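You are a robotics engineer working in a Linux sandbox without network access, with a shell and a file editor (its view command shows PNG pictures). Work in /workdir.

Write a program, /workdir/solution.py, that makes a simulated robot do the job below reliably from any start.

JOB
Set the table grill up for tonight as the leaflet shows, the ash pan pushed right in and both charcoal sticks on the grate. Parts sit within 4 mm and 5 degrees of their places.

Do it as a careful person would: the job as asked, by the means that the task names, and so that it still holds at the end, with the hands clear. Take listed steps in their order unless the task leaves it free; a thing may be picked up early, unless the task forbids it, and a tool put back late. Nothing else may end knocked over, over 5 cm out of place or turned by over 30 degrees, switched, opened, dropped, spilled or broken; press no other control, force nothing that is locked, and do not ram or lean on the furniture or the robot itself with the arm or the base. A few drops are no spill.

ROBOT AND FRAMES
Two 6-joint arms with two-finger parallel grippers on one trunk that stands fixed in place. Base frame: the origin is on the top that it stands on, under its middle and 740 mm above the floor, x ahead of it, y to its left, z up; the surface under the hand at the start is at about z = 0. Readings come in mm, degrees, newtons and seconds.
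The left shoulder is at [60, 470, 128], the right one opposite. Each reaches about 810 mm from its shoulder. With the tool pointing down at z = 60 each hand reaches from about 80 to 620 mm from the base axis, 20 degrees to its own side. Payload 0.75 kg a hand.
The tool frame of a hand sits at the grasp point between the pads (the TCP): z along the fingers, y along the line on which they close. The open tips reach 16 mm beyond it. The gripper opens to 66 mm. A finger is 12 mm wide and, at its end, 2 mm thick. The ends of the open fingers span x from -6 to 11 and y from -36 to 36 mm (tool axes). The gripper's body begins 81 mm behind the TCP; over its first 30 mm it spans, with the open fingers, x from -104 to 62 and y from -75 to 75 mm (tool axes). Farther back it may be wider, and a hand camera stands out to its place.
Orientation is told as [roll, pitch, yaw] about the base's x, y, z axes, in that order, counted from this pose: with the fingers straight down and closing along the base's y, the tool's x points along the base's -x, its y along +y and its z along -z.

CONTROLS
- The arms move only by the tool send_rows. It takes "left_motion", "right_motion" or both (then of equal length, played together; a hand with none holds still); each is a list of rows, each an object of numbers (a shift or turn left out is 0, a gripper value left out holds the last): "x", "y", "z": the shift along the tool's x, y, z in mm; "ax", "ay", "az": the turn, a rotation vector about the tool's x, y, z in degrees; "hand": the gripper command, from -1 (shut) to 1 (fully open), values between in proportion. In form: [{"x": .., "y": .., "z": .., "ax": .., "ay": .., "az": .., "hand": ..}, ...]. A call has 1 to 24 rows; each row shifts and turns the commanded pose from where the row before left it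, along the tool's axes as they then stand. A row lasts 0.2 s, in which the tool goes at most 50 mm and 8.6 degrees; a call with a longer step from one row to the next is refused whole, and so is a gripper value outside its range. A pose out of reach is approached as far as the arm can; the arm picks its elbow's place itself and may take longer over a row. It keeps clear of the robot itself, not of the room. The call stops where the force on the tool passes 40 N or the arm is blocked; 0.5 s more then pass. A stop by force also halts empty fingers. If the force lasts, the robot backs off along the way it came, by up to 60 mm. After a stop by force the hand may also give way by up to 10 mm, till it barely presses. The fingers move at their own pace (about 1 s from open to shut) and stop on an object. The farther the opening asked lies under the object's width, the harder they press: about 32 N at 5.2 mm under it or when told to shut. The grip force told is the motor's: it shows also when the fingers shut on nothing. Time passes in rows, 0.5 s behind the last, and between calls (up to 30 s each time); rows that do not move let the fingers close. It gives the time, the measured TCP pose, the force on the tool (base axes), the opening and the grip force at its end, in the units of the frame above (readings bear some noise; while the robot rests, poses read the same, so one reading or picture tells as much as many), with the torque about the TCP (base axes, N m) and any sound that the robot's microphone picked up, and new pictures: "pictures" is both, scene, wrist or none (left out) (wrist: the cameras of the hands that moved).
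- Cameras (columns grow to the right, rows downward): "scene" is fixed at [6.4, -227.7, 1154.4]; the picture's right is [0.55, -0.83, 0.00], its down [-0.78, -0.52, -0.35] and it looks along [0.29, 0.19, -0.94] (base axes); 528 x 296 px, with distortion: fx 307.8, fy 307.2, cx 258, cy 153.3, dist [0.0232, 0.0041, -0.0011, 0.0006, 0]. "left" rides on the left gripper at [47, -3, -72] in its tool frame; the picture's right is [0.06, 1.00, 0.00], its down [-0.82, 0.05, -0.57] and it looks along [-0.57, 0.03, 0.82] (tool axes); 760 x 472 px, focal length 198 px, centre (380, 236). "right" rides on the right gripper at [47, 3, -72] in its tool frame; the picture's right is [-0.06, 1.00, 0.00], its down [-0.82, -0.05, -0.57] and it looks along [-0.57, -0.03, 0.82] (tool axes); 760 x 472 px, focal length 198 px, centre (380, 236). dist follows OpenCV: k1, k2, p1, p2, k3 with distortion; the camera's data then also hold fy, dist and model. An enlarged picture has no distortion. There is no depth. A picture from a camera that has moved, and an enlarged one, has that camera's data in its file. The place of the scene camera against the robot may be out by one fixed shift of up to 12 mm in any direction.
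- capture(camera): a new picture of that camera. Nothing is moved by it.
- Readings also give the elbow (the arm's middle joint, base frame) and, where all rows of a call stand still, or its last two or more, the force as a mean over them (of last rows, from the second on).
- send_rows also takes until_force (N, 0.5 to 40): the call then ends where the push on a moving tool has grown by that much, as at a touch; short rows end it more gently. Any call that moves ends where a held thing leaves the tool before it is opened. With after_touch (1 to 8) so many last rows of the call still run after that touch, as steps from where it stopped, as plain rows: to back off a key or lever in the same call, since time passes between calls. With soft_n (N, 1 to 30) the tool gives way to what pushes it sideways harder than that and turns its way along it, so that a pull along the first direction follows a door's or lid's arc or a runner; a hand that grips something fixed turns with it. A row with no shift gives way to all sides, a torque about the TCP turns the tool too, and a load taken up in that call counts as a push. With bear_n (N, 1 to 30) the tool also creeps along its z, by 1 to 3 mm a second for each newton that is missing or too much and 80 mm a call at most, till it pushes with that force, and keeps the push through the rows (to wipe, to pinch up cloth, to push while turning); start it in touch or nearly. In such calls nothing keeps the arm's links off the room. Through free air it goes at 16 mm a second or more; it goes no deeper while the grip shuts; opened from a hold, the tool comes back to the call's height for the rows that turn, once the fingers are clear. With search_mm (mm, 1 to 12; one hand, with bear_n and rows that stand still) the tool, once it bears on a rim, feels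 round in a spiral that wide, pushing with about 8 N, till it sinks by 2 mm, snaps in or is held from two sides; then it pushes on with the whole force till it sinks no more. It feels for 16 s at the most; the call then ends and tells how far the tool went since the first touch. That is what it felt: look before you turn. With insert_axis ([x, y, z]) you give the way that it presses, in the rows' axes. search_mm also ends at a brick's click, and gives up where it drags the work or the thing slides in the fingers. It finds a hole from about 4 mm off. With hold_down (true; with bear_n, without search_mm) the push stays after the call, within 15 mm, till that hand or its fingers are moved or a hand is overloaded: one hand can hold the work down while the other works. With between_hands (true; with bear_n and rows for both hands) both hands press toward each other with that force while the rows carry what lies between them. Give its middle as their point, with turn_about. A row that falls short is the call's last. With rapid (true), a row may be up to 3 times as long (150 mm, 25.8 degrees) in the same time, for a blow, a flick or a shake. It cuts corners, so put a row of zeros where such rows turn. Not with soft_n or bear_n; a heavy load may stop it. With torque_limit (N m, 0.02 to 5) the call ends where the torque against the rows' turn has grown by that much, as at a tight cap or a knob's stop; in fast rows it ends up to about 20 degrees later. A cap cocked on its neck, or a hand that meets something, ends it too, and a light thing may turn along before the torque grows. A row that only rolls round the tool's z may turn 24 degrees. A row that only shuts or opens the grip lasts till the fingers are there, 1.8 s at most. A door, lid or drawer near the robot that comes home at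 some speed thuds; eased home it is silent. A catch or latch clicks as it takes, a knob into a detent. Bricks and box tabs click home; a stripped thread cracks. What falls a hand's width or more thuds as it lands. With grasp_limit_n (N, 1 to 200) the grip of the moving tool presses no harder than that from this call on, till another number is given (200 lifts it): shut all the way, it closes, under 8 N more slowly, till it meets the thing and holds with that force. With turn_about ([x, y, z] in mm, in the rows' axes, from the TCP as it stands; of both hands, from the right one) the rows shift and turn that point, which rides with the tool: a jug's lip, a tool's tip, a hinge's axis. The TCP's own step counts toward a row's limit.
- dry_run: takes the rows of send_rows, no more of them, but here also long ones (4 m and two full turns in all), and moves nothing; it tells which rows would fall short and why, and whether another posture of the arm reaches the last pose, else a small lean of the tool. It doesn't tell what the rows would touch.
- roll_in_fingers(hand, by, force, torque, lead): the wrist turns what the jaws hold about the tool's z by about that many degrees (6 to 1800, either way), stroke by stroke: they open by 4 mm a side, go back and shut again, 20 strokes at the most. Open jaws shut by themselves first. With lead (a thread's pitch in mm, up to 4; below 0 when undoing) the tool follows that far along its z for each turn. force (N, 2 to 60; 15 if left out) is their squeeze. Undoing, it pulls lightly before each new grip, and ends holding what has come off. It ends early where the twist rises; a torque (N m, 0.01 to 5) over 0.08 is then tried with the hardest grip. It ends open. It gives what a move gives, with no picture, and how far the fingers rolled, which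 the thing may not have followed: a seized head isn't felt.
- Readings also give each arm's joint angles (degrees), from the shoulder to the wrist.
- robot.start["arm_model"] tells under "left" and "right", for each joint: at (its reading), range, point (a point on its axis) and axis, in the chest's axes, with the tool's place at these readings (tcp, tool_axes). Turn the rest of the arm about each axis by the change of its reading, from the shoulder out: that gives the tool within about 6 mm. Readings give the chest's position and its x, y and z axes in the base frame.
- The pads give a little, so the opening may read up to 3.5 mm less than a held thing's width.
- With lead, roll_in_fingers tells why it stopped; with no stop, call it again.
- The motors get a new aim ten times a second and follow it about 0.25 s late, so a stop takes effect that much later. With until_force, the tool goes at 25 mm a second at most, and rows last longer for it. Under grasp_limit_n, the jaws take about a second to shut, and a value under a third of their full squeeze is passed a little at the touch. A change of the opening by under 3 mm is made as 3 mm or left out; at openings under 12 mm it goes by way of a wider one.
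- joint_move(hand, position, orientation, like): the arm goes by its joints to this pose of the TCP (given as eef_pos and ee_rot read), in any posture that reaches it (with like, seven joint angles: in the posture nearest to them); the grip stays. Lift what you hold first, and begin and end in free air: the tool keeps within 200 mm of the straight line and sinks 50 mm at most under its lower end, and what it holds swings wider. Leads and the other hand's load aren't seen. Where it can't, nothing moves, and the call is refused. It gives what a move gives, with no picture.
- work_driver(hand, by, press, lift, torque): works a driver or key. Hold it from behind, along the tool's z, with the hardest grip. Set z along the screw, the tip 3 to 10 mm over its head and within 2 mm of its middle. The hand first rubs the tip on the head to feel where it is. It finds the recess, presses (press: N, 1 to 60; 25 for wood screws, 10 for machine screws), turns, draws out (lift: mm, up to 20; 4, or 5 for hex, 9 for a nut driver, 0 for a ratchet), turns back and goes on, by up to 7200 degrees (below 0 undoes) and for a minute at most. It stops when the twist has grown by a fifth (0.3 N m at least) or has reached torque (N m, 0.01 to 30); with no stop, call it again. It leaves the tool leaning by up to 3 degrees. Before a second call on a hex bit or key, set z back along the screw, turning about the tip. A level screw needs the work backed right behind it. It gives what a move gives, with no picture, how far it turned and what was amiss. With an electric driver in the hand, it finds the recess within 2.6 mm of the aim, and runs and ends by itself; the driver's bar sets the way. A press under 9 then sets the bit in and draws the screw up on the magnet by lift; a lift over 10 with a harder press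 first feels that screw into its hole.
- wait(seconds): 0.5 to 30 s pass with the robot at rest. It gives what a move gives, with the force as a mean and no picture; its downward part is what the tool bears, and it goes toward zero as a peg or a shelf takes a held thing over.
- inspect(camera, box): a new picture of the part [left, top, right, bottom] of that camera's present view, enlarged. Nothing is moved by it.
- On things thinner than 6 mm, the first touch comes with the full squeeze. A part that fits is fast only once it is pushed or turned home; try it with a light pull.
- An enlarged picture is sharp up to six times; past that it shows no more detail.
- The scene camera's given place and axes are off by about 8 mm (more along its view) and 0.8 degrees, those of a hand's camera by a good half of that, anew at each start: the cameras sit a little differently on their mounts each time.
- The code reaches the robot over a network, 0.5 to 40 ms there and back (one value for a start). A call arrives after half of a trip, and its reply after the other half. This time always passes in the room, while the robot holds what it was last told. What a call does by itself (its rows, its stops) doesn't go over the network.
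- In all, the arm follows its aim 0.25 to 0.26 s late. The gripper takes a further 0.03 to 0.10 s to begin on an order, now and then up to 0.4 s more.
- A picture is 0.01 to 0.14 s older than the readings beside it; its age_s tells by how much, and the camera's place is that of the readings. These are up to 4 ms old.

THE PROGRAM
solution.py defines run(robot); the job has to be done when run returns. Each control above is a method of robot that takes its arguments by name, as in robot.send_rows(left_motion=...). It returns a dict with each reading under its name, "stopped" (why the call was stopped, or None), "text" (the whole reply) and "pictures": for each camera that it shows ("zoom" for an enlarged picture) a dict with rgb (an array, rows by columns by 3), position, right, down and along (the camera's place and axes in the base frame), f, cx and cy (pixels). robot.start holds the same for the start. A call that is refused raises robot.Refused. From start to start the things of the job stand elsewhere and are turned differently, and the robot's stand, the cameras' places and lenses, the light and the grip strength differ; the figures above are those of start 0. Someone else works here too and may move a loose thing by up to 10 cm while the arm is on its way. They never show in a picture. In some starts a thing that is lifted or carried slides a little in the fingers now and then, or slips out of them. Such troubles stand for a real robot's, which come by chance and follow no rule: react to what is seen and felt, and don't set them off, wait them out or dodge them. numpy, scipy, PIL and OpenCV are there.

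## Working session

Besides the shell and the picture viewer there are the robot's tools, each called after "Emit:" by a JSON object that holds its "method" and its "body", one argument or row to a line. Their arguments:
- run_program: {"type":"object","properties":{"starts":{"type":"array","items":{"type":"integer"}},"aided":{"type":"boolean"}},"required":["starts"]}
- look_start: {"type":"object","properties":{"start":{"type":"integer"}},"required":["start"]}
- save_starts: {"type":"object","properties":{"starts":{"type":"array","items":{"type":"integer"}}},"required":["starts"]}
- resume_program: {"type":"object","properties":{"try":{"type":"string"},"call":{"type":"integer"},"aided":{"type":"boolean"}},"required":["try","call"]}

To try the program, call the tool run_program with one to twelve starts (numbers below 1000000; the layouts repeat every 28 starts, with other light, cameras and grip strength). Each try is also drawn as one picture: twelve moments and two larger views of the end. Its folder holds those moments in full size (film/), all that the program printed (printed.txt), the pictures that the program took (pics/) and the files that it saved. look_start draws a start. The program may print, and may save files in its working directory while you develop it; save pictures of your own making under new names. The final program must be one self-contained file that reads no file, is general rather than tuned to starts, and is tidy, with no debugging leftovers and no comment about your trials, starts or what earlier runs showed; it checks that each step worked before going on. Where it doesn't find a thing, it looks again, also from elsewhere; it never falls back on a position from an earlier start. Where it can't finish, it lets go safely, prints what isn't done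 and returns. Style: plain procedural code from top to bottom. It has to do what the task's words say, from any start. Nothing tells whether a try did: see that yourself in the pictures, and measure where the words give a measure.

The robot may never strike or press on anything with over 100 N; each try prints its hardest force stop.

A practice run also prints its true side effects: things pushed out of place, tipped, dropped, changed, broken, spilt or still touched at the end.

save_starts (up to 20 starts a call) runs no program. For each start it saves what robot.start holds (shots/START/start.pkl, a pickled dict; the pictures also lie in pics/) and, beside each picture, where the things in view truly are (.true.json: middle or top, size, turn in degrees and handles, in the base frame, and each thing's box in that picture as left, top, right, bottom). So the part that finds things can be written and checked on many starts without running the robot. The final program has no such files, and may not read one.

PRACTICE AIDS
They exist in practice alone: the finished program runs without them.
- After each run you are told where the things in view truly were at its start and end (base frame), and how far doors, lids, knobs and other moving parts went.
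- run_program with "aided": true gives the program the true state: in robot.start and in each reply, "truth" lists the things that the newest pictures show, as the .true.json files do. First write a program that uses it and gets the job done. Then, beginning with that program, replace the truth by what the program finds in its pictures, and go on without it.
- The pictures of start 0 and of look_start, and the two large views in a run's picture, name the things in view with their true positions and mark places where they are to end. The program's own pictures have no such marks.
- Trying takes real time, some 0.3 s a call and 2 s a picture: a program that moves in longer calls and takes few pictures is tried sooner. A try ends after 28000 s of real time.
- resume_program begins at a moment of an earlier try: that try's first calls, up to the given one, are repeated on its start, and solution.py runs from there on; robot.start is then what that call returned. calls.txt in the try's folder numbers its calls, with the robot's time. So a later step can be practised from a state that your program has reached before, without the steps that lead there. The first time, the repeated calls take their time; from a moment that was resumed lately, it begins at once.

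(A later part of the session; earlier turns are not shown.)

```bash
cd /workdir; cat src/80_handle.py
```

```text
# ---------------------------------------------------------------- handling the parts

WATCHED = ("rail", "guard", "rack")   # what the holding hand's own camera sees too little of, so that the other one watches
PLAY = {"pan": 2.4, "grate": 2.4, "stick": 2.4, "rail": 1.1, "guard": 1.3, "rack": 1.8}   # how far off a part may be and still go in
PUSH_HOME = {"pan": (0, 4, -1.5)}   # how far beyond its seat a part is commanded, if not just downward
SIDESTEPS = ((0, 0), (0, 0), (0, 0.8), (0, -0.8), (0.8, 0), (-0.8, 0), (0.5, 1.5), (-0.5, -1.5))   # in parts of the play


def go_to(hand, T, width=None):
    """Takes the tool to T by a free way, with the other arm out of it."""
    q = posture(hand, T)
    if q is None:
        raise Trouble(f"out of the {hand} arm's reach")
    park(OTHER[hand])
    travel(hand, q, width)


def take_hold(name, plan):
    """Shuts the fingers on a resting thing; gives the tool's pose in the thing's frame."""
    hand, taking = plan["hand"], plan["taking"]
    arm, hover, closing = ARMS[hand], way_to_grasp(WHERE[name] @ taking)[0], plan["held"][:3, 1]
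    go_to(hand, hover, 66 if hand_clear([hover], 66, obstacles(WHERE), 10, 0) else plan["open"])
    arm["plan"], arm["exit"] = plan, hover
    view = look(hand)
    observe(view, name, 6)
    watch(view, hand_shells(WHERE[name] @ taking, plan["open"]), name)
    glide(hand, way_to_grasp(WHERE[name] @ taking)[1], 8, plan["open"])
    observe(look(hand), name, 2)
    settle(hand, way_to_grasp(WHERE[name] @ taking)[1], 1.5)
    FAILED.append((hand, WHERE[name] @ taking))
    if not ease(hand, WHERE[name] @ taking, 16):
        raise Trouble(f"the {hand} hand did not get to the {name}")
    observe(look(hand), name, 1.5)
    settle(hand, WHERE[name] @ taking, 1.8, 1.5)
    miss = step_between(taking, inv(WHERE[name]) @ tool_of(hand))[:3]
    set_jaws(hand, 0)
    log("shut", name, miss, arm["width"])  #dev
    if abs(arm["width"] - plan["shut"]) > 2.5:
        raise Trouble(f"the {name} was not gripped")
    FAILED.pop()
    return pose(miss - closing * (closing @ miss)) @ plan["held"]


def pick(name, plan):
    """Takes a part up, or the pan out of its slot."""
    hand = plan["hand"]
    arm = ARMS[hand]
    arm["grasp"] = take_hold(name, plan)
    place = inv(WHERE["body"]) @ WHERE[name]
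    out = WHERE["body"][:3, :3] @ (0, -172 - place[1, 3], 3) if name == "pan" and place[2, 3] > 15 else np.array([0, 0, 55])
    arm["holds"], arm["exit"] = name, shift(*out) @ tool_of(hand)
    glide(hand, shift(*(10 * unit(out))) @ tool_of(hand), 4, free=False)
    back_out(hand)
    observe_load(hand, look(hand))


def back_out(hand):
    """Takes the hand from where it works back into free air."""
    goal, ARMS[hand]["exit"] = ARMS[hand]["exit"], None
    if goal is not None:
        glide(hand, goal, 8)


def let_go(hand):
    """Takes the strain off the arm, opens the fingers, a little higher up if they are hemmed in, and draws them back."""
    arm = ARMS[hand]
    arm["holds"] = None
    glide(hand, tool_of(hand), free=False)
    for _ in range(3):
        set_jaws(hand, arm["plan"]["free"])
        if arm["width"] > arm["plan"]["free"] - 3.5:
            break
        log("hemmed", arm["width"])  #dev
        set_jaws(hand, 0)
        glide(hand, shift(z=2.5) @ tool_of(hand), free=False)
    arm["exit"], nearer, _ = way_to_grasp(tool_of(hand), 45)
    glide(hand, nearer, 5)
    back_out(hand)


def put_down(name, plan):
    """Sets the held part on the table, where the plan's way ends."""
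    hand, way = plan["hand"], plan["way"]
    arm = ARMS[hand]

    def grasp():
        return arm["grasp"] if apart(arm["grasp"], plan["held"])[1] < 8 else plan["held"]

    go_to(hand, shift(z=max(0, -height_of([(model_of(name), way[-1] @ grasp() @ inv(arm["grasp"]))]))) @ way[0] @ grasp())
    view = look(hand)
    with contextlib.suppress(Trouble):
        observe_load(hand, view)
    watch(view, [(model_of(name), way[-1])], name)
    arm["exit"] = tool_of(hand)
    glide(hand, way[1] @ grasp(), 6)
    ease(hand, shift(z=-2) @ way[2] @ grasp(), free=False)
    let_go(hand)
    WHERE[name] = way[2]
    observe(look(hand), name, 4)


def aim_load(hand, place):
    """The tool's pose that has its load at a place in the body's frame."""
    return WHERE["body"] @ place @ ARMS[hand]["grasp"]


def measure(hand, doubt):
    """Finds out how a hand's load stands to the body. A stick is too dark to be made out inside it."""
    kind, view = kind_of(ARMS[hand]["holds"]), look(hand)
    body_doubt = observe_body(view, doubt)
    if kind != "stick":
        observe_load(hand, view)
    if kind in WATCHED:
        cross_check(hand, view, body_doubt)


def advance(hand, before, place, last):
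    """Takes a load from one place of its way in to the next; where it catches, it is tried again a little to the side."""
    name = ARMS[hand]["holds"]
    points, play = model_of(name)["points"], PLAY[kind_of(name)]
    push = np.array(PUSH_HOME.get(kind_of(name), (0, 0, -2))) * last
    along, offset = unit(place[:3, 3] - before[:3, 3]), np.zeros(3)
    sides = np.array([(1, 0, 0), np.cross((1, 0, 0), along)])
    for attempt, sidestep in enumerate(SIDESTEPS):
        aside = offset + play * (sidestep @ sides)
        if attempt:
            glide(hand, aim_load(hand, shift(*aside) @ before), 5)
            measure(hand, 1.5)
        settle(hand, aim_load(hand, shift(*aside) @ before), 0.5 * play, 1.8)
        log("settled", name, step_between(tool_of(hand), aim_load(hand, shift(*aside) @ before)))  #dev
        ease(hand, aim_load(hand, shift(*(aside + push)) @ place), 30 if last else 22, not last)
        measure(hand, 1.5)
        reached = inv(WHERE["body"]) @ WHERE[name]
        behind, miss = ((apply(place, points) - apply(reached, points)) @ along).max(), place[:3, 3] - reached[:3, 3]
        log("down" if last else "at", name, attempt, step_between(reached, place), round(behind, 1))  #dev
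        if behind < (3.5 if last else 4.5) and (not last or np.linalg.norm(miss[:2]) < 1.6 + 0.2 * attempt):
            return
        offset = np.clip(0.5 * offset + 0.6 * (sides @ miss) @ sides, -play, play)
    raise Trouble(f"the {name} did not go in")


def put_in(name, plan):
    """Takes the held part along the plan's way to its seat, guided by pictures of both it and the body; gives that seat."""
    hand, way = plan["hand"], inv(WHERE["body"]) @ plan["way"]
    go_to(hand, aim_load(hand, way[0]))
    view = look(hand)
    observe_load(hand, view)
    watch(view, [(model_of(name), WHERE[name])], name)
    tools = np.array([aim_load(hand, place) for place in way])
    qs, reached = postures(hand, tools)
    if not reached.all() or not hand_clear(tools, plan["shut"], obstacles(WHERE, [name]), finger_room(name) - 2.5, 2):
        raise Trouble(f"the {name} sits badly in the fingers")
    body_doubt = observe_body(view, 5)
    if kind_of(name) in WATCHED:
        J = lever(WHERE["body"], plan["way"][-1])
        known = {name: np.linalg.inv(load_doubt(hand, plan["way"][-1]) + J @ body_doubt @ J.T)}
        travel(OTHER[hand], vantage(OTHER[hand], [(qs[k], {name: plan["way"][k]}) for k in (1, -1)], known), 66)
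        cross_check(hand, view, body_doubt)
    ARMS[hand]["exit"] = tools[0]
    for k in range(1, len(way)):
        advance(hand, way[k - 1], way[k], k == len(way) - 1)
    let_go(hand)
    return way[-1]


def draw_body(stroke):
    """Slides the body along a stroke by one of its walls. The arm is soft, so the command leads by what the tool lags,
    and it lies a little high, which eases the body on its feet."""
    hand, moves = stroke["hand"], inv(stroke["path"][0]) @ stroke["path"]
    grasp = take_hold("body", stroke)
    path, lag, last = WHERE["body"] @ moves, np.zeros(6), tool_of(hand)
    for B in list(path[1:]) + [path[-1]] * 2:
        aim = shift(z=2.5) @ nudge(B @ grasp, lag)
        postures_on = line_path(hand, last, aim, 3.5)
        if postures_on is None:
            break
        try:
            drive(hand, postures_on, free=False)
        except Trouble:
            FAILED.append((hand, tool_of(hand)))
            break
        behind = step_between(tool_of(hand), B @ grasp)
        log("tow", behind, ARMS[hand]["force"])  #dev
        set_place("body", flat(tool_of(hand) @ inv(grasp)))
        last, lag = aim, np.clip(lag + 0.6 * behind, -35, 35) * (1, 1, 0, 0, 0, 0)
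    glide(hand, tool_of(hand), free=False)
    set_place("body", flat(tool_of(hand) @ inv(grasp)))
    let_go(hand)
    B, view = WHERE["body"], look(hand)
    set_place("body", flat(locate(MODELS["body"], screened([view], "body"), B, spread(B, (4, 4, 2), (0.5, 0.5, 8), B @ pose(grasp[:3, 3])))["pose"]))
    observe(view, "body", 3)
    set_place("body", flat(WHERE["body"]))
    log("towed", step_between(path[-1], WHERE["body"]), step_between(B, WHERE["body"]))  #dev
```

```bash
cd /workdir; cat src/85_recover.py src/90_run.py
```

```text
# ---------------------------------------------------------------- when something has gone wrong

def close_look(target, distance, lowest):
    """A picture of a point from above, by whichever hand gets there."""
    for hand in sorted(HANDS, key=lambda hand: np.linalg.norm(shoulder(hand) - target)):
        with contextlib.suppress(Trouble):
            go_to(hand, tool_at(hand, viewpoint(hand, target, distance, lowest)), 66)
            return look(hand)
    raise Trouble("no hand gets to a place to look from")


def back_off(hand):
    """Backs a hand out of what it was doing."""
    arm = ARMS[hand]
    if arm["holds"] and arm["width"] < 0.5 * arm["plan"]["shut"]:
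        forget(arm["holds"])
        arm["holds"] = None
    if arm["exit"] is not None and not arm["holds"]:
        set_jaws(hand, max(arm["width"], arm["plan"]["free"]))
    back_out(hand)


def empty_hand(hand):
    """Sets what a hand still holds down on a free spot."""
    name = ARMS[hand]["holds"]
    if name:
        with contextlib.suppress(Trouble):
            confirm_body([scan(OTHER[hand], WHERE["body"][:3, 3], 420, 300)])
        plan = move_aside(name, [ARMS[hand]["plan"]], WHERE["body"], [] if name == "pan" else pan_lane(WHERE["body"]))
        if plan is None:
            raise Trouble(f"there is no room to set the {name} down")
        put_down(name, plan)


def stand_clear():
    """Leaves both hands empty and out of the way."""
    for hand in HANDS:
        back_off(hand)
    for hand in HANDS:
        empty_hand(hand)
    with contextlib.suppress(Trouble):
        park("left")
    park("right")
    park("left")


def confirm_body(views):
    """Fits the body anew, and searches for it if it is no longer in its place."""
    B = WHERE["body"]
    fits = [fit_near([view], "body", B, 5) for view in clearest(screened(views, "body"), MODELS["body"], B, 3)]
    steps = [step_between(B, flat(fit["pose"])) for fit in fits if fit["match"] > 0.62]
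    found = flat(nudge(B, np.mean(steps, 0))) if steps else find_body(views)
    set_place("body", min((found, found @ turn(2, 180)), key=lambda T: apart(T, B)[1]))


def search(name, views):
    """Finds a lost part: each likely place is looked at closely."""
    thing, B = model_of(name), WHERE["body"]
    found = candidates(name, views, TABLE) + (candidates(name, views, TABLE, ON_ITS_BACK) if name == "guard" else [])
    places = [T for _, T in sorted(found, key=lambda pair: -pair[0])[:3]]
    for T in list(B @ ways_in(kind_of(name), free_seats(kind_of(name)))[:, -1]) + [T for other, T in MISSED if other == name][-1:]:
        fit = locate(thing, clearest(screened(views, name), thing, T, 3), T, spread(T, 6, 4))
        if fit["match"] > 0.5:
            places.insert(1, fit["pose"])
    for T in places:
        fit = fit_near([close_look(T[:3, 3], 230, T[2, 3] + 140)], name, T, 4)
        if convincing(fit) and fit["match"] > 0.6:
            WHERE[name] = fit["pose"]
            return
    raise Trouble(f"the {name} was not found")


def look_over(scatter):
    """Looks at everything anew, and searches for what is no longer in its place."""
    views = [view for hand in HANDS for view in sweep(hand, scatter)]
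    confirm_body(views)
    for name in [name for name in loose_parts() if name in WHERE]:
        T = WHERE[name]
        if not any(convincing(fit_near([view], name, T, 4)) for view in clearest(screened(views, name), model_of(name), T, 3)):
            forget(name)
    for name in loose_parts():
        if name not in WHERE:
            search(name, views)


# ---------------------------------------------------------------- the job

MOST_TROUBLES = 14
OVER = {"grate": ("stick", "rail", "rack"), "stick": ("rail", "rack"), "rail": ("rack",)}   # what lies over a part once it is in


def set_aside(name, body, keep_out):
    """Moves a part to a free spot from which it can later be mounted; False if no hand can take it there."""
    plan = move_aside(name, ways_to_pick(name, WHERE), body, keep_out + ([] if name == "pan" else pan_lane(body)))
    log("aside", name, plan and (plan["hand"], plan["at"], plan["taking"][:3, 2], plan["way"][-1][:2, 3]))  #dev
    if plan:
        pick(name, plan)
        put_down(name, plan)
    return plan is not None


def bring_body_in_reach():
    """Slides the body to where the hands can put the remaining parts in, clearing its path first."""
    goal = None
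    for _ in range(12):
        if workable(WHERE["body"]) and (goal is None or remoteness(WHERE["body"], goal) < 30):
            return
        path = None if goal is None else tow_path(goal)
        path = plan_tow() if path is None or len(path) == 1 else path + [goal]
        goal = path[-1]
        log("tow plan", len(path), WHERE["body"][:2, 3], round(yaw_of(WHERE["body"])), goal[:2, 3], round(yaw_of(goal)))  #dev
        for name in in_the_way(path):
            if not set_aside(name, goal, [(MODELS["body"], B) for B in path]):
                raise Trouble(f"the {name} cannot be moved out of the body's way")
        draw_body(next_stroke(WHERE["body"], goal))
    raise Trouble("the grill's body did not get within reach")


def make_way(name):
    """Does one thing toward mounting a part that cannot go to its seat directly."""
    B = WHERE["body"]
    lane_blocked = name == "pan" and not way_open(name, B, WHERE)
    if not lane_blocked and set_aside(name, B, []):
        return
    crowded = pan_lane(B) if lane_blocked else [(model_of(name), WHERE[name])]
    gaps = sorted((clearance([(model_of(other), WHERE[other])], crowded, 300), other) for other in loose_parts() if other != name)
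    if not any(set_aside(other, B, crowded) for room, other in gaps[:3] if room < 110):
        raise Trouble(f"no hand can take the {name}")


def lies_in_seat(name):
    """The free seat in which a part already lies, or None."""
    for seat in ways_in(kind_of(name), free_seats(kind_of(name)))[:, -1]:
        if max(apart(WHERE["body"] @ seat, WHERE[name])) < 8:
            if sits(name, seat, [examine([name])]):
                return seat
            if name not in WHERE:
                raise Trouble(f"the {name} is not where it should be")
    return None


def bring_to_seat(name):
    """Takes a part to a free seat, makes sure that it sits there, and gives that seat."""
    for _ in range(6):
        plan = direct_move(name)
        if plan:
            break
        make_way(name)
    else:
        raise Trouble(f"no way was found to bring the {name} to its seat")
    log("plan", name, plan["hand"], plan["taking"][:3, 2])  #dev
    hand, B = plan["hand"], WHERE["body"]
    pick(name, plan)
    seat = put_in(name, plan)
    WHERE[name] = WHERE["body"] @ seat
    if hand_clear([tool_of(hand)], 66, obstacles(WHERE), 4, 0):
        set_jaws(hand, 66)
    views = [look(hand)]
    observe_body(views[0], 3)
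    if kind_of(name) in WATCHED:
        views.append(anchored(look(OTHER[hand], ["body", name])))
    if not sits(name, seat, views):
        raise Trouble(f"the {name} does not sit as it should")
    if apart(B, WHERE["body"])[0] < 8 and apart(B, WHERE["body"])[1] < 2.5:
        set_place("body", B)
    return seat


def mount(name):
    seat = lies_in_seat(name)
    if seat is None:
        bring_body_in_reach()
        seat = bring_to_seat(name)
    MOUNTED.append(name)
    WHERE[name] = WHERE["body"] @ seat


def check_grill():
    """Looks the mounted parts over, but for what the rack covers. One that is out of its seat counts as loose again,
    and so does what lies over it."""
    names = [name for name in MOUNTED if "rack" not in MOUNTED or kind_of(name) not in ("grate", "stick")]
    views = [examine(names)] if names else []
    for name in names:
        if not sits(name, inv(WHERE["body"]) @ WHERE[name], views, 4.2):
            MOUNTED[:] = [other for other in MOUNTED if other != name and kind_of(other) not in OVER.get(kind_of(name), ())]
            raise Trouble(f"the {name} is out of its seat")


def run(robot):
    wake(robot)
    for troubles in range(MOST_TROUBLES):
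        try:
            stand_clear()
            if "leaflet" not in WHERE:
                survey(20 * troubles)
            if troubles or any(name not in WHERE for name in PARTS):
                look_over(60)
                check_grill()
            while loose_parts():
                mount(loose_parts()[0])
            check_grill()
            break
        except Trouble as trouble:
            log("TROUBLE", trouble)  #dev
            print(f"Trying again: {trouble}.")
    for _ in range(3):
        with contextlib.suppress(Trouble):
            stand_clear()
    print("Not done: " + ", ".join(loose_parts()) + "." if loose_parts() else "The grill is set up.")
```

```bash
cd /workdir; cat src/00_head.py src/10_models.py
```

```text
"""Sets the table grill up: ash pan, fire grate, charcoal, rails, wind guard, rack.

All lengths are in mm and all angles in degrees. A pose is a 4 x 4 matrix in the base frame.
Every part has a model whose edges are fitted to the hand cameras' pictures; the hands are
guided by those fits, since the motors' readings alone are too coarse for the parts' clearances.
"""
import contextlib
import functools
import itertools

import cv2
import numpy as np
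from scipy.optimize import least_squares
from scipy.spatial import ConvexHull
from scipy.spatial.transform import Rotation

RNG = np.random.default_rng(0)


class Trouble(Exception):
    """A step did not work; the caller looks again and tries anew."""


class Unreachable(Trouble):
    """An arm has no place to go to, or no way there; it has not moved."""


# ---------------------------------------------------------------- poses

def pose(position=(0, 0, 0), rotation=None):
    T = np.eye(4)
    T[:3, 3] = position
    if rotation is not None:
        T[:3, :3] = rotation
    return T


def shift(x=0.0, y=0.0, z=0.0):
    return pose((x, y, z))


def turn(axis, angle):
    """A turn about the x (0), y (1) or z (2) axis."""
    c, s = np.cos(np.radians(angle)), np.sin(np.radians(angle))
    i, j = (axis + 1) % 3, (axis + 2) % 3
    T = np.eye(4)
    T[i, i], T[i, j], T[j, i], T[j, j] = c, -s, s, c
    return T


def on_table(x, y, yaw):
    return shift(x, y) @ turn(2, yaw)


def inv(T):
    return pose(-T[:3, :3].T @ T[:3, 3], T[:3, :3].T)


def apply(T, points):
    return np.asarray(points, float) @ T[:3, :3].T + T[:3, 3]


def yaw_of(T):
    return np.degrees(np.arctan2(T[1, 0], T[0, 0]))


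def tilt_of(T):
    return np.degrees(np.arccos(np.clip(T[2, 2], -1, 1)))


def flat(T):
    return on_table(T[0, 3], T[1, 3], yaw_of(T))


def wrap(angle):
    return (angle + 180) % 360 - 180


def unit(v):
    return v / np.maximum(np.linalg.norm(v, axis=-1, keepdims=True), 1e-9)


def nudge(T, step):
    """T shifted by step[:3] and turned about its own origin by step[3:] (base axes)."""
    return pose(T[:3, 3] + step[:3], Rotation.from_rotvec(step[3:], degrees=True).as_matrix() @ T[:3, :3])


def step_between(A, B):
    """The step that nudges A to B."""
    return np.r_[B[:3, 3] - A[:3, 3], Rotation.from_matrix(B[:3, :3] @ A[:3, :3].T).as_rotvec(degrees=True)]


def apart(A, B):
    """Distance and angle between two poses."""
    step = step_between(A, B)
    return np.linalg.norm(step[:3]), np.linalg.norm(step[3:])


def lever(A, B):
    """How a step of the pose A moves a pose B that rides on it."""
    J = np.eye(6)
    J[:3, 3:] = np.radians(np.cross(np.eye(3), B[:3, 3] - A[:3, 3]).T)
    return J


def spread(T, shifts, turns, about=None):
    """Covariance of a step of T, for given deviations along and about the axes of the pose `about`."""
    about = pose(T[:3, 3]) if about is None else about
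    J = lever(about, T) @ np.kron(np.eye(2), about[:3, :3])
    return J @ np.diag(np.r_[np.ones(3) * shifts, np.ones(3) * turns] ** 2) @ J.T
# ---------------------------------------------------------------- models of the things

CLAY, DARK, RED, STEEL, WOOD, PAPER = range(6)
TINTS = np.array([(0.3, 0.37, 0.47), (-1.1, -0.95, -0.6), (-0.45, -1.05, -1.0), (-0.05, 0.12, 0.47),
                  (0.05, 0.05, 0.05), (-0.05, 0.2, 0.65)], np.float32)   # log of each stuff's colour over the table's


def solid(corners, stuff=DARK, rounded=False):
    """A convex solid. Of a rounded one, the edges between its facets show only as its outline."""
    corners = np.array(corners, float)
    planes = []
    for plane in ConvexHull(corners).equations:
        if all(np.abs(plane - other).max() > 1e-4 for other in planes):
            planes.append(plane)
    planes = np.array(planes)
    touching = np.abs(corners @ planes[:, :3].T + planes[:, 3]) < 1e-3
    edges = []
    for a, b in itertools.combinations(range(len(planes)), 2):
        ends = corners[touching[:, a] & touching[:, b]]
        if len(ends) == 2:
            edges.append((ends[0], ends[1], planes[a, :3], planes[b, :3], rounded and planes[a, :3] @ planes[b, :3] > 0.6))
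    return {"corners": corners, "planes": planes, "edges": edges, "stuff": stuff}


def corners_of(xs, ys, zs):
    return list(itertools.product(xs, ys, zs))


def box(xs, ys, zs, stuff=DARK):
    return solid(corners_of(xs, ys, zs), stuff)


def prism(outline, axis, ends, stuff=DARK, rounded=False):
    return solid([np.insert(np.array(p, float), axis, e) for p in outline for e in ends], stuff, rounded)


def rod(middle, radius, axis, ends, stuff=STEEL, facets=12):
    a = (np.arange(facets) + 0.5) * 2 * np.pi / facets
    return prism(np.c_[np.cos(a), np.sin(a)] * radius + middle, axis, ends, stuff, True)


def stack(solids):
    """The planes of several solids as one array: solid, face, equation."""
    planes = np.zeros((len(solids), max(len(s["planes"]) for s in solids), 4), np.float32)
    planes[:, :, 3] = -1e4
    for i, s in enumerate(solids):
        planes[i, :len(s["planes"])] = s["planes"]
    return planes


def heights(planes, points):
    """How far each point lies outside each face: face, solid, point."""
    faces = planes.transpose(1, 0, 2)
    return faces[..., :3] @ points.T.astype(np.float32) + faces[..., 3:]


def hidden(planes, points, eye):
    """Which points have one of the solids between them and the eye."""
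    near = heights(planes, points) + 0.05
    rate = heights(planes, eye[None]) + 0.05 - near
    with np.errstate(divide="ignore", invalid="ignore"):
        cut = -near / np.where(np.abs(rate) < 1e-6, 1e-6, rate)
    enter = np.where(rate <= -1e-6, cut, 0.002).max(0)
    leave = np.where(rate > -1e-6, cut, 1).min(0)
    return (np.minimum(leave, 1) > np.maximum(enter, 0.002)).any(0)


def edge_samples(solids, spacing):
    """Points on those edges of a union of solids that show as a line."""
    rows = []
    for s in solids:
        for a, b, n1, n2, soft in s["edges"]:
            length = np.linalg.norm(b - a)
            count = max(round(length / spacing), int(length > 1.5))
            rows += [np.r_[a + (b - a) * (k + 0.5) / count, (b - a) / length, n1, n2, soft, s["stuff"]] for k in range(count)]
    rows = np.array(rows)
    planes, stuff = stack(solids), np.array([s["stuff"] for s in solids])
    u, v = rows[:, 6:9], np.cross(rows[:, 3:6], rows[:, 6:9])
    around = []
    for a in np.radians(np.arange(8) * 45 + 22.5):
        within = heights(planes, rows[:, :3] + 0.15 * (np.cos(a) * u + np.sin(a) * v)).max(0) < 0
        around.append(np.where(within, stuff[:, None], -1).max(0))
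    around = np.array(around)
    filled = (around >= 0).sum(0)
    square = np.abs((rows[:, 6:9] * rows[:, 9:12]).sum(1)) < 0.1
    seam = (filled == 4) & square & (np.where(around < 0, 99, around).min(0) == around.max(0))
    rows = rows[(filled < 8) & ~seam]
    return rows[np.sort(np.unique(np.round(np.c_[rows[:, :3], np.abs(rows[:, 3:6])]), axis=0, return_index=True)[1])]


def shell(solids, spacing=14):
    """Solids with points along their edges, for telling how far two things are apart."""
    points = np.vstack([np.linspace(a, b, 2 + int(np.linalg.norm(b - a) / spacing)) for s in solids for a, b, *_ in s["edges"]])
    points = points[np.unique(np.round(points / 3), axis=0, return_index=True)[1]]
    middle = (points.min(0) + points.max(0)) / 2
    return {"planes": stack(solids), "points": points, "middle": middle, "radius": np.linalg.norm(points - middle, axis=1).max()}


def model(solids, rough, spacing):
    """A thing as the cameras see it (solids) and as it is in the way (rough)."""
    return dict(shell(rough), sight=stack(solids), stuffs=np.array([s["stuff"] for s in solids]), edges=edge_samples(solids, spacing))


RIM, LEDGE, SLOT_FLOOR, NOTCH_FLOOR = 125, 58, 28, 117


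def body_model():
    """The slot is in the -y wall, the pins stand on the +y wall."""
    rough = [box((-125, 125), (53, 75), (7, RIM), CLAY), box((-125, 125), (-75, -53), (LEDGE, RIM), CLAY),
             box((-125, 125), (-75, 53), (7, SLOT_FLOOR), CLAY)]
    fine = [box((-45, 45), (-75.3, -75), (69.5, 107), PAPER)]
    for s in (-1, 1):
        rough += [box((53 * s, 125 * s), (-75, 53), (SLOT_FLOOR, LEDGE), CLAY),
                  box((103 * s, 125 * s), (-53, 53), (LEDGE, NOTCH_FLOOR), CLAY),
                  box((117.4 * s, 125 * s), (-53, 53), (NOTCH_FLOOR, RIM), CLAY),
                  rod((108 * s, 64), 3, 2, (RIM, RIM + 20), facets=8)]
        rough += [box((103 * s, 117.4 * s), ys, (NOTCH_FLOOR, RIM), CLAY) for ys in ((-53, -45), (-29, 29), (45, 53))]
        fine += [box((110.9 * s, 125 * s), ys, (22, 108)) for ys in ((-75.5, -75), (75, 75.5))]
        for zs in ((7, 22), (108, RIM - 0.3)):
            fine += [box((-125.5, 125.5), (75 * s, 75.5 * s), zs), box((125 * s, 125.5 * s), (-75, 75), zs)]
    return model(rough + fine, rough, 7)


def pan_model():
    """The knob is at -y; the front plate's back is at y = -45.5."""
    front = [box((-60, 60), (-48.5, -45.5), (0, 33.6), RED), box((-6.9, 6.9), (-75.5, -48.5), (5.3, 28.4))]

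    def wall(low, high):
        return solid(corners_of(*low, [0]) + corners_of(*high, [22.3]), STEEL)
    tray = [box((-47, 47), (-42.6, 71.1), (0, 1), STEEL), wall(((-47.8, 47.8), (71.1, 71.9)), ((-50.3, 50.3), (73, 73.8))),
            wall(((-47.8, 47.8), (-43.4, -42.6)), ((-50.3, 50.3), (-45.5, -44.7)))]
    tray += [wall(((47 * s, 47.8 * s), (-42.6, 71.1)), ((49.5 * s, 50.3 * s), (-44.7, 73))) for s in (-1, 1)]
    return model(front + tray, front + [box((-50, 50), (-45.5, 74), (0, 22.3))], 4)


def grate_model():
    """Bars along y, a tab in the middle, and ribs that make a bed for a stick at x = -56 and x = 56."""
    raised = [box((-3.9, 3.9), (-19.8, 19.8), (7.4, 39))] + [box((x - 3.9, x + 3.9), (-42, 42), (7.4, 15.6)) for x in (-80, -32, 32, 80)]
    bars = [box((x - 3.9, x + 3.9), (-42.4, 42.4), (0, 7.4)) for x in range(-96, 97, 16)]
    frame = [box((-99.9, 99.9), (42.4 * s, 50 * s), (0, 7.4)) for s in (-1, 1)]
    return model(raised + bars + frame, raised + [box((-100, 100), (-50, 50), (0, 8))], 7)


def stick_model():
    """A hexagonal stick along y."""
    a = np.radians(np.arange(6) * 60)
    stick = [prism(np.c_[18 * np.cos(a), 15.6 + 18 * np.sin(a)], 1, (-40, 40))]
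    return model(stick, stick, 2.5)


def rail_model():
    """A square bar along x; its bevels make it look thinner than it is."""
    seen = [box((-115.8, 115.8), (-6.7, 6.7), (0.3, 13.7), STEEL)]
    made, ends = model(seen, [box((-116, 116), (-7, 7), (0, 14))], 4), edge_samples(seen, 1.5)
    made["edges"] = np.vstack([made["edges"][np.abs(made["edges"][:, 3]) > 0.5], ends[np.abs(ends[:, 3]) < 0.5]])
    return made


def guard_model():
    """The long wall is at +y, the sleeves stand at y = 20.5."""
    walls = [box((-123.4, 123.4), (27.2, 30), (0, 60), RED)]
    for s in (-1, 1):
        walls += [prism([(27.2, 0), (27.2, 60), (1.5, 60), (-29.3, 30.5), (-29.3, 0)], 0, (120.6 * s, 123.4 * s), RED),
                  rod((108 * s, 20.6), 6.6, 2, (0, 30))]
    return model(walls, walls, 4)


def rack_model():
    """The origin is under the middle of the grid; the handle is at -y."""
    outline = [(x * s, 16.4 + z * t) for x, z in ((8, 4.6), (7, 7), (4.6, 8)) for s in (-1, 1) for t in (-1, 1)]
    handle = [prism(outline, 1, (-124.5, -78), WOOD, True), box((-4.8, 4.8), (-78, -57.5), (14.3, 17.2), STEEL)]
    grid = [rod((x, 17), 1.5, 1, (-57, 57), facets=8) for x in range(-96, 97, 12)]
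    rough = [box((-100, 100), (-61, 61), (15.5, 18.5)), box((-8, 8), (-125, -61), (8.5, 24.5))]
    for s in (-1, 1):
        grid += [box((-97.5, 97.5), (53.7 * s, 57.5 * s), (13, 16.2), STEEL), box((-97, 97), (23.5 * s, 28.6 * s), (13, 16.2), STEEL)]
        rough += [box((90 * s, 98 * s), (20 * t, 28 * t), (0, 13)) for t in (-1, 1)]
    return model(handle + grid, rough, 7)


def leaflet_model():
    """The sheet leans back on its stand and faces -y."""
    sheet = [prism([(-96.5, 0), (52, 265), (53, 264.5), (-95.5, 0)], 0, (-210, 210), PAPER)]
    return model(sheet, [prism([(-96.5, 0), (52, 265), (96.5, 0)], 0, (-210, 210))], 12)


def finger_solids(side, grown=0.0):
    """One finger in the tool frame, as it stands with the jaws shut."""
    def section(xs, ys, z):
        return corners_of((xs[0] - grown, xs[1] + grown), (side * (ys[0] - 0.3 * grown), side * (ys[1] + grown)), [z])
    return [solid(section((-3, 7), (0, 2.2), 16 + grown) + section((-25, 20), (6, 23), -46)),
            solid(section((-22, 19), (6, 21), -37) + section((-25, 28), (6.5, 23), -44)
                  + section((-25, 28), (6.5, 23), -54) + section((-19, 21), (6.5, 23), -62)),
            solid(section((-19, 21), (6.5, 23), -62) + section((-19, 21), (6.5, 23), -81))]


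MODELS = {"body": body_model(), "pan": pan_model(), "grate": grate_model(), "stick": stick_model(),
          "rail": rail_model(), "guard": guard_model(), "rack": rack_model(), "leaflet": leaflet_model()}
FINGERS = {side: dict(shell(finger_solids(side), 10), sight=stack(finger_solids(side, 1.2))) for side in (-1, 1)}
PALM = shell([box((-30, 26), (-75, 75), (-104, -81)), box((26, 62), (-12, 12), (-90, -68)),
              box((-32, 28), (-28, 28), (-225, -104)), box((-108, -32), (-23, 23), (-135, -94))], 22)
PALM_SIGHT = stack([box((-30, 26), (-75, 75), (-104, -73))])
UPPER_LINK = shell([box((-25, 25), (-35, 35), (90, 270)), box((-25, 85), (-38, 38), (270, 335))], 45)
FORE_LINK = shell([box((-28, 28), (-35, 35), (0, 300))], 35)
ARM_BASE = shell([rod((0, 0), 132, 2, (0, 73)), rod((0, 0), 109, 2, (73, 123)), rod((0, 0), 74, 2, (123, 170)),
                  box((-210, 0), (-45, 45), (0, 70))], 40)
STAND = shell([rod((0, 0), 50, 2, (0, 110), facets=8), solid(corners_of((-28, 28), (-28, 28), [100]) + corners_of((-250, 10), (-45, 45), [900]))], 45)
```

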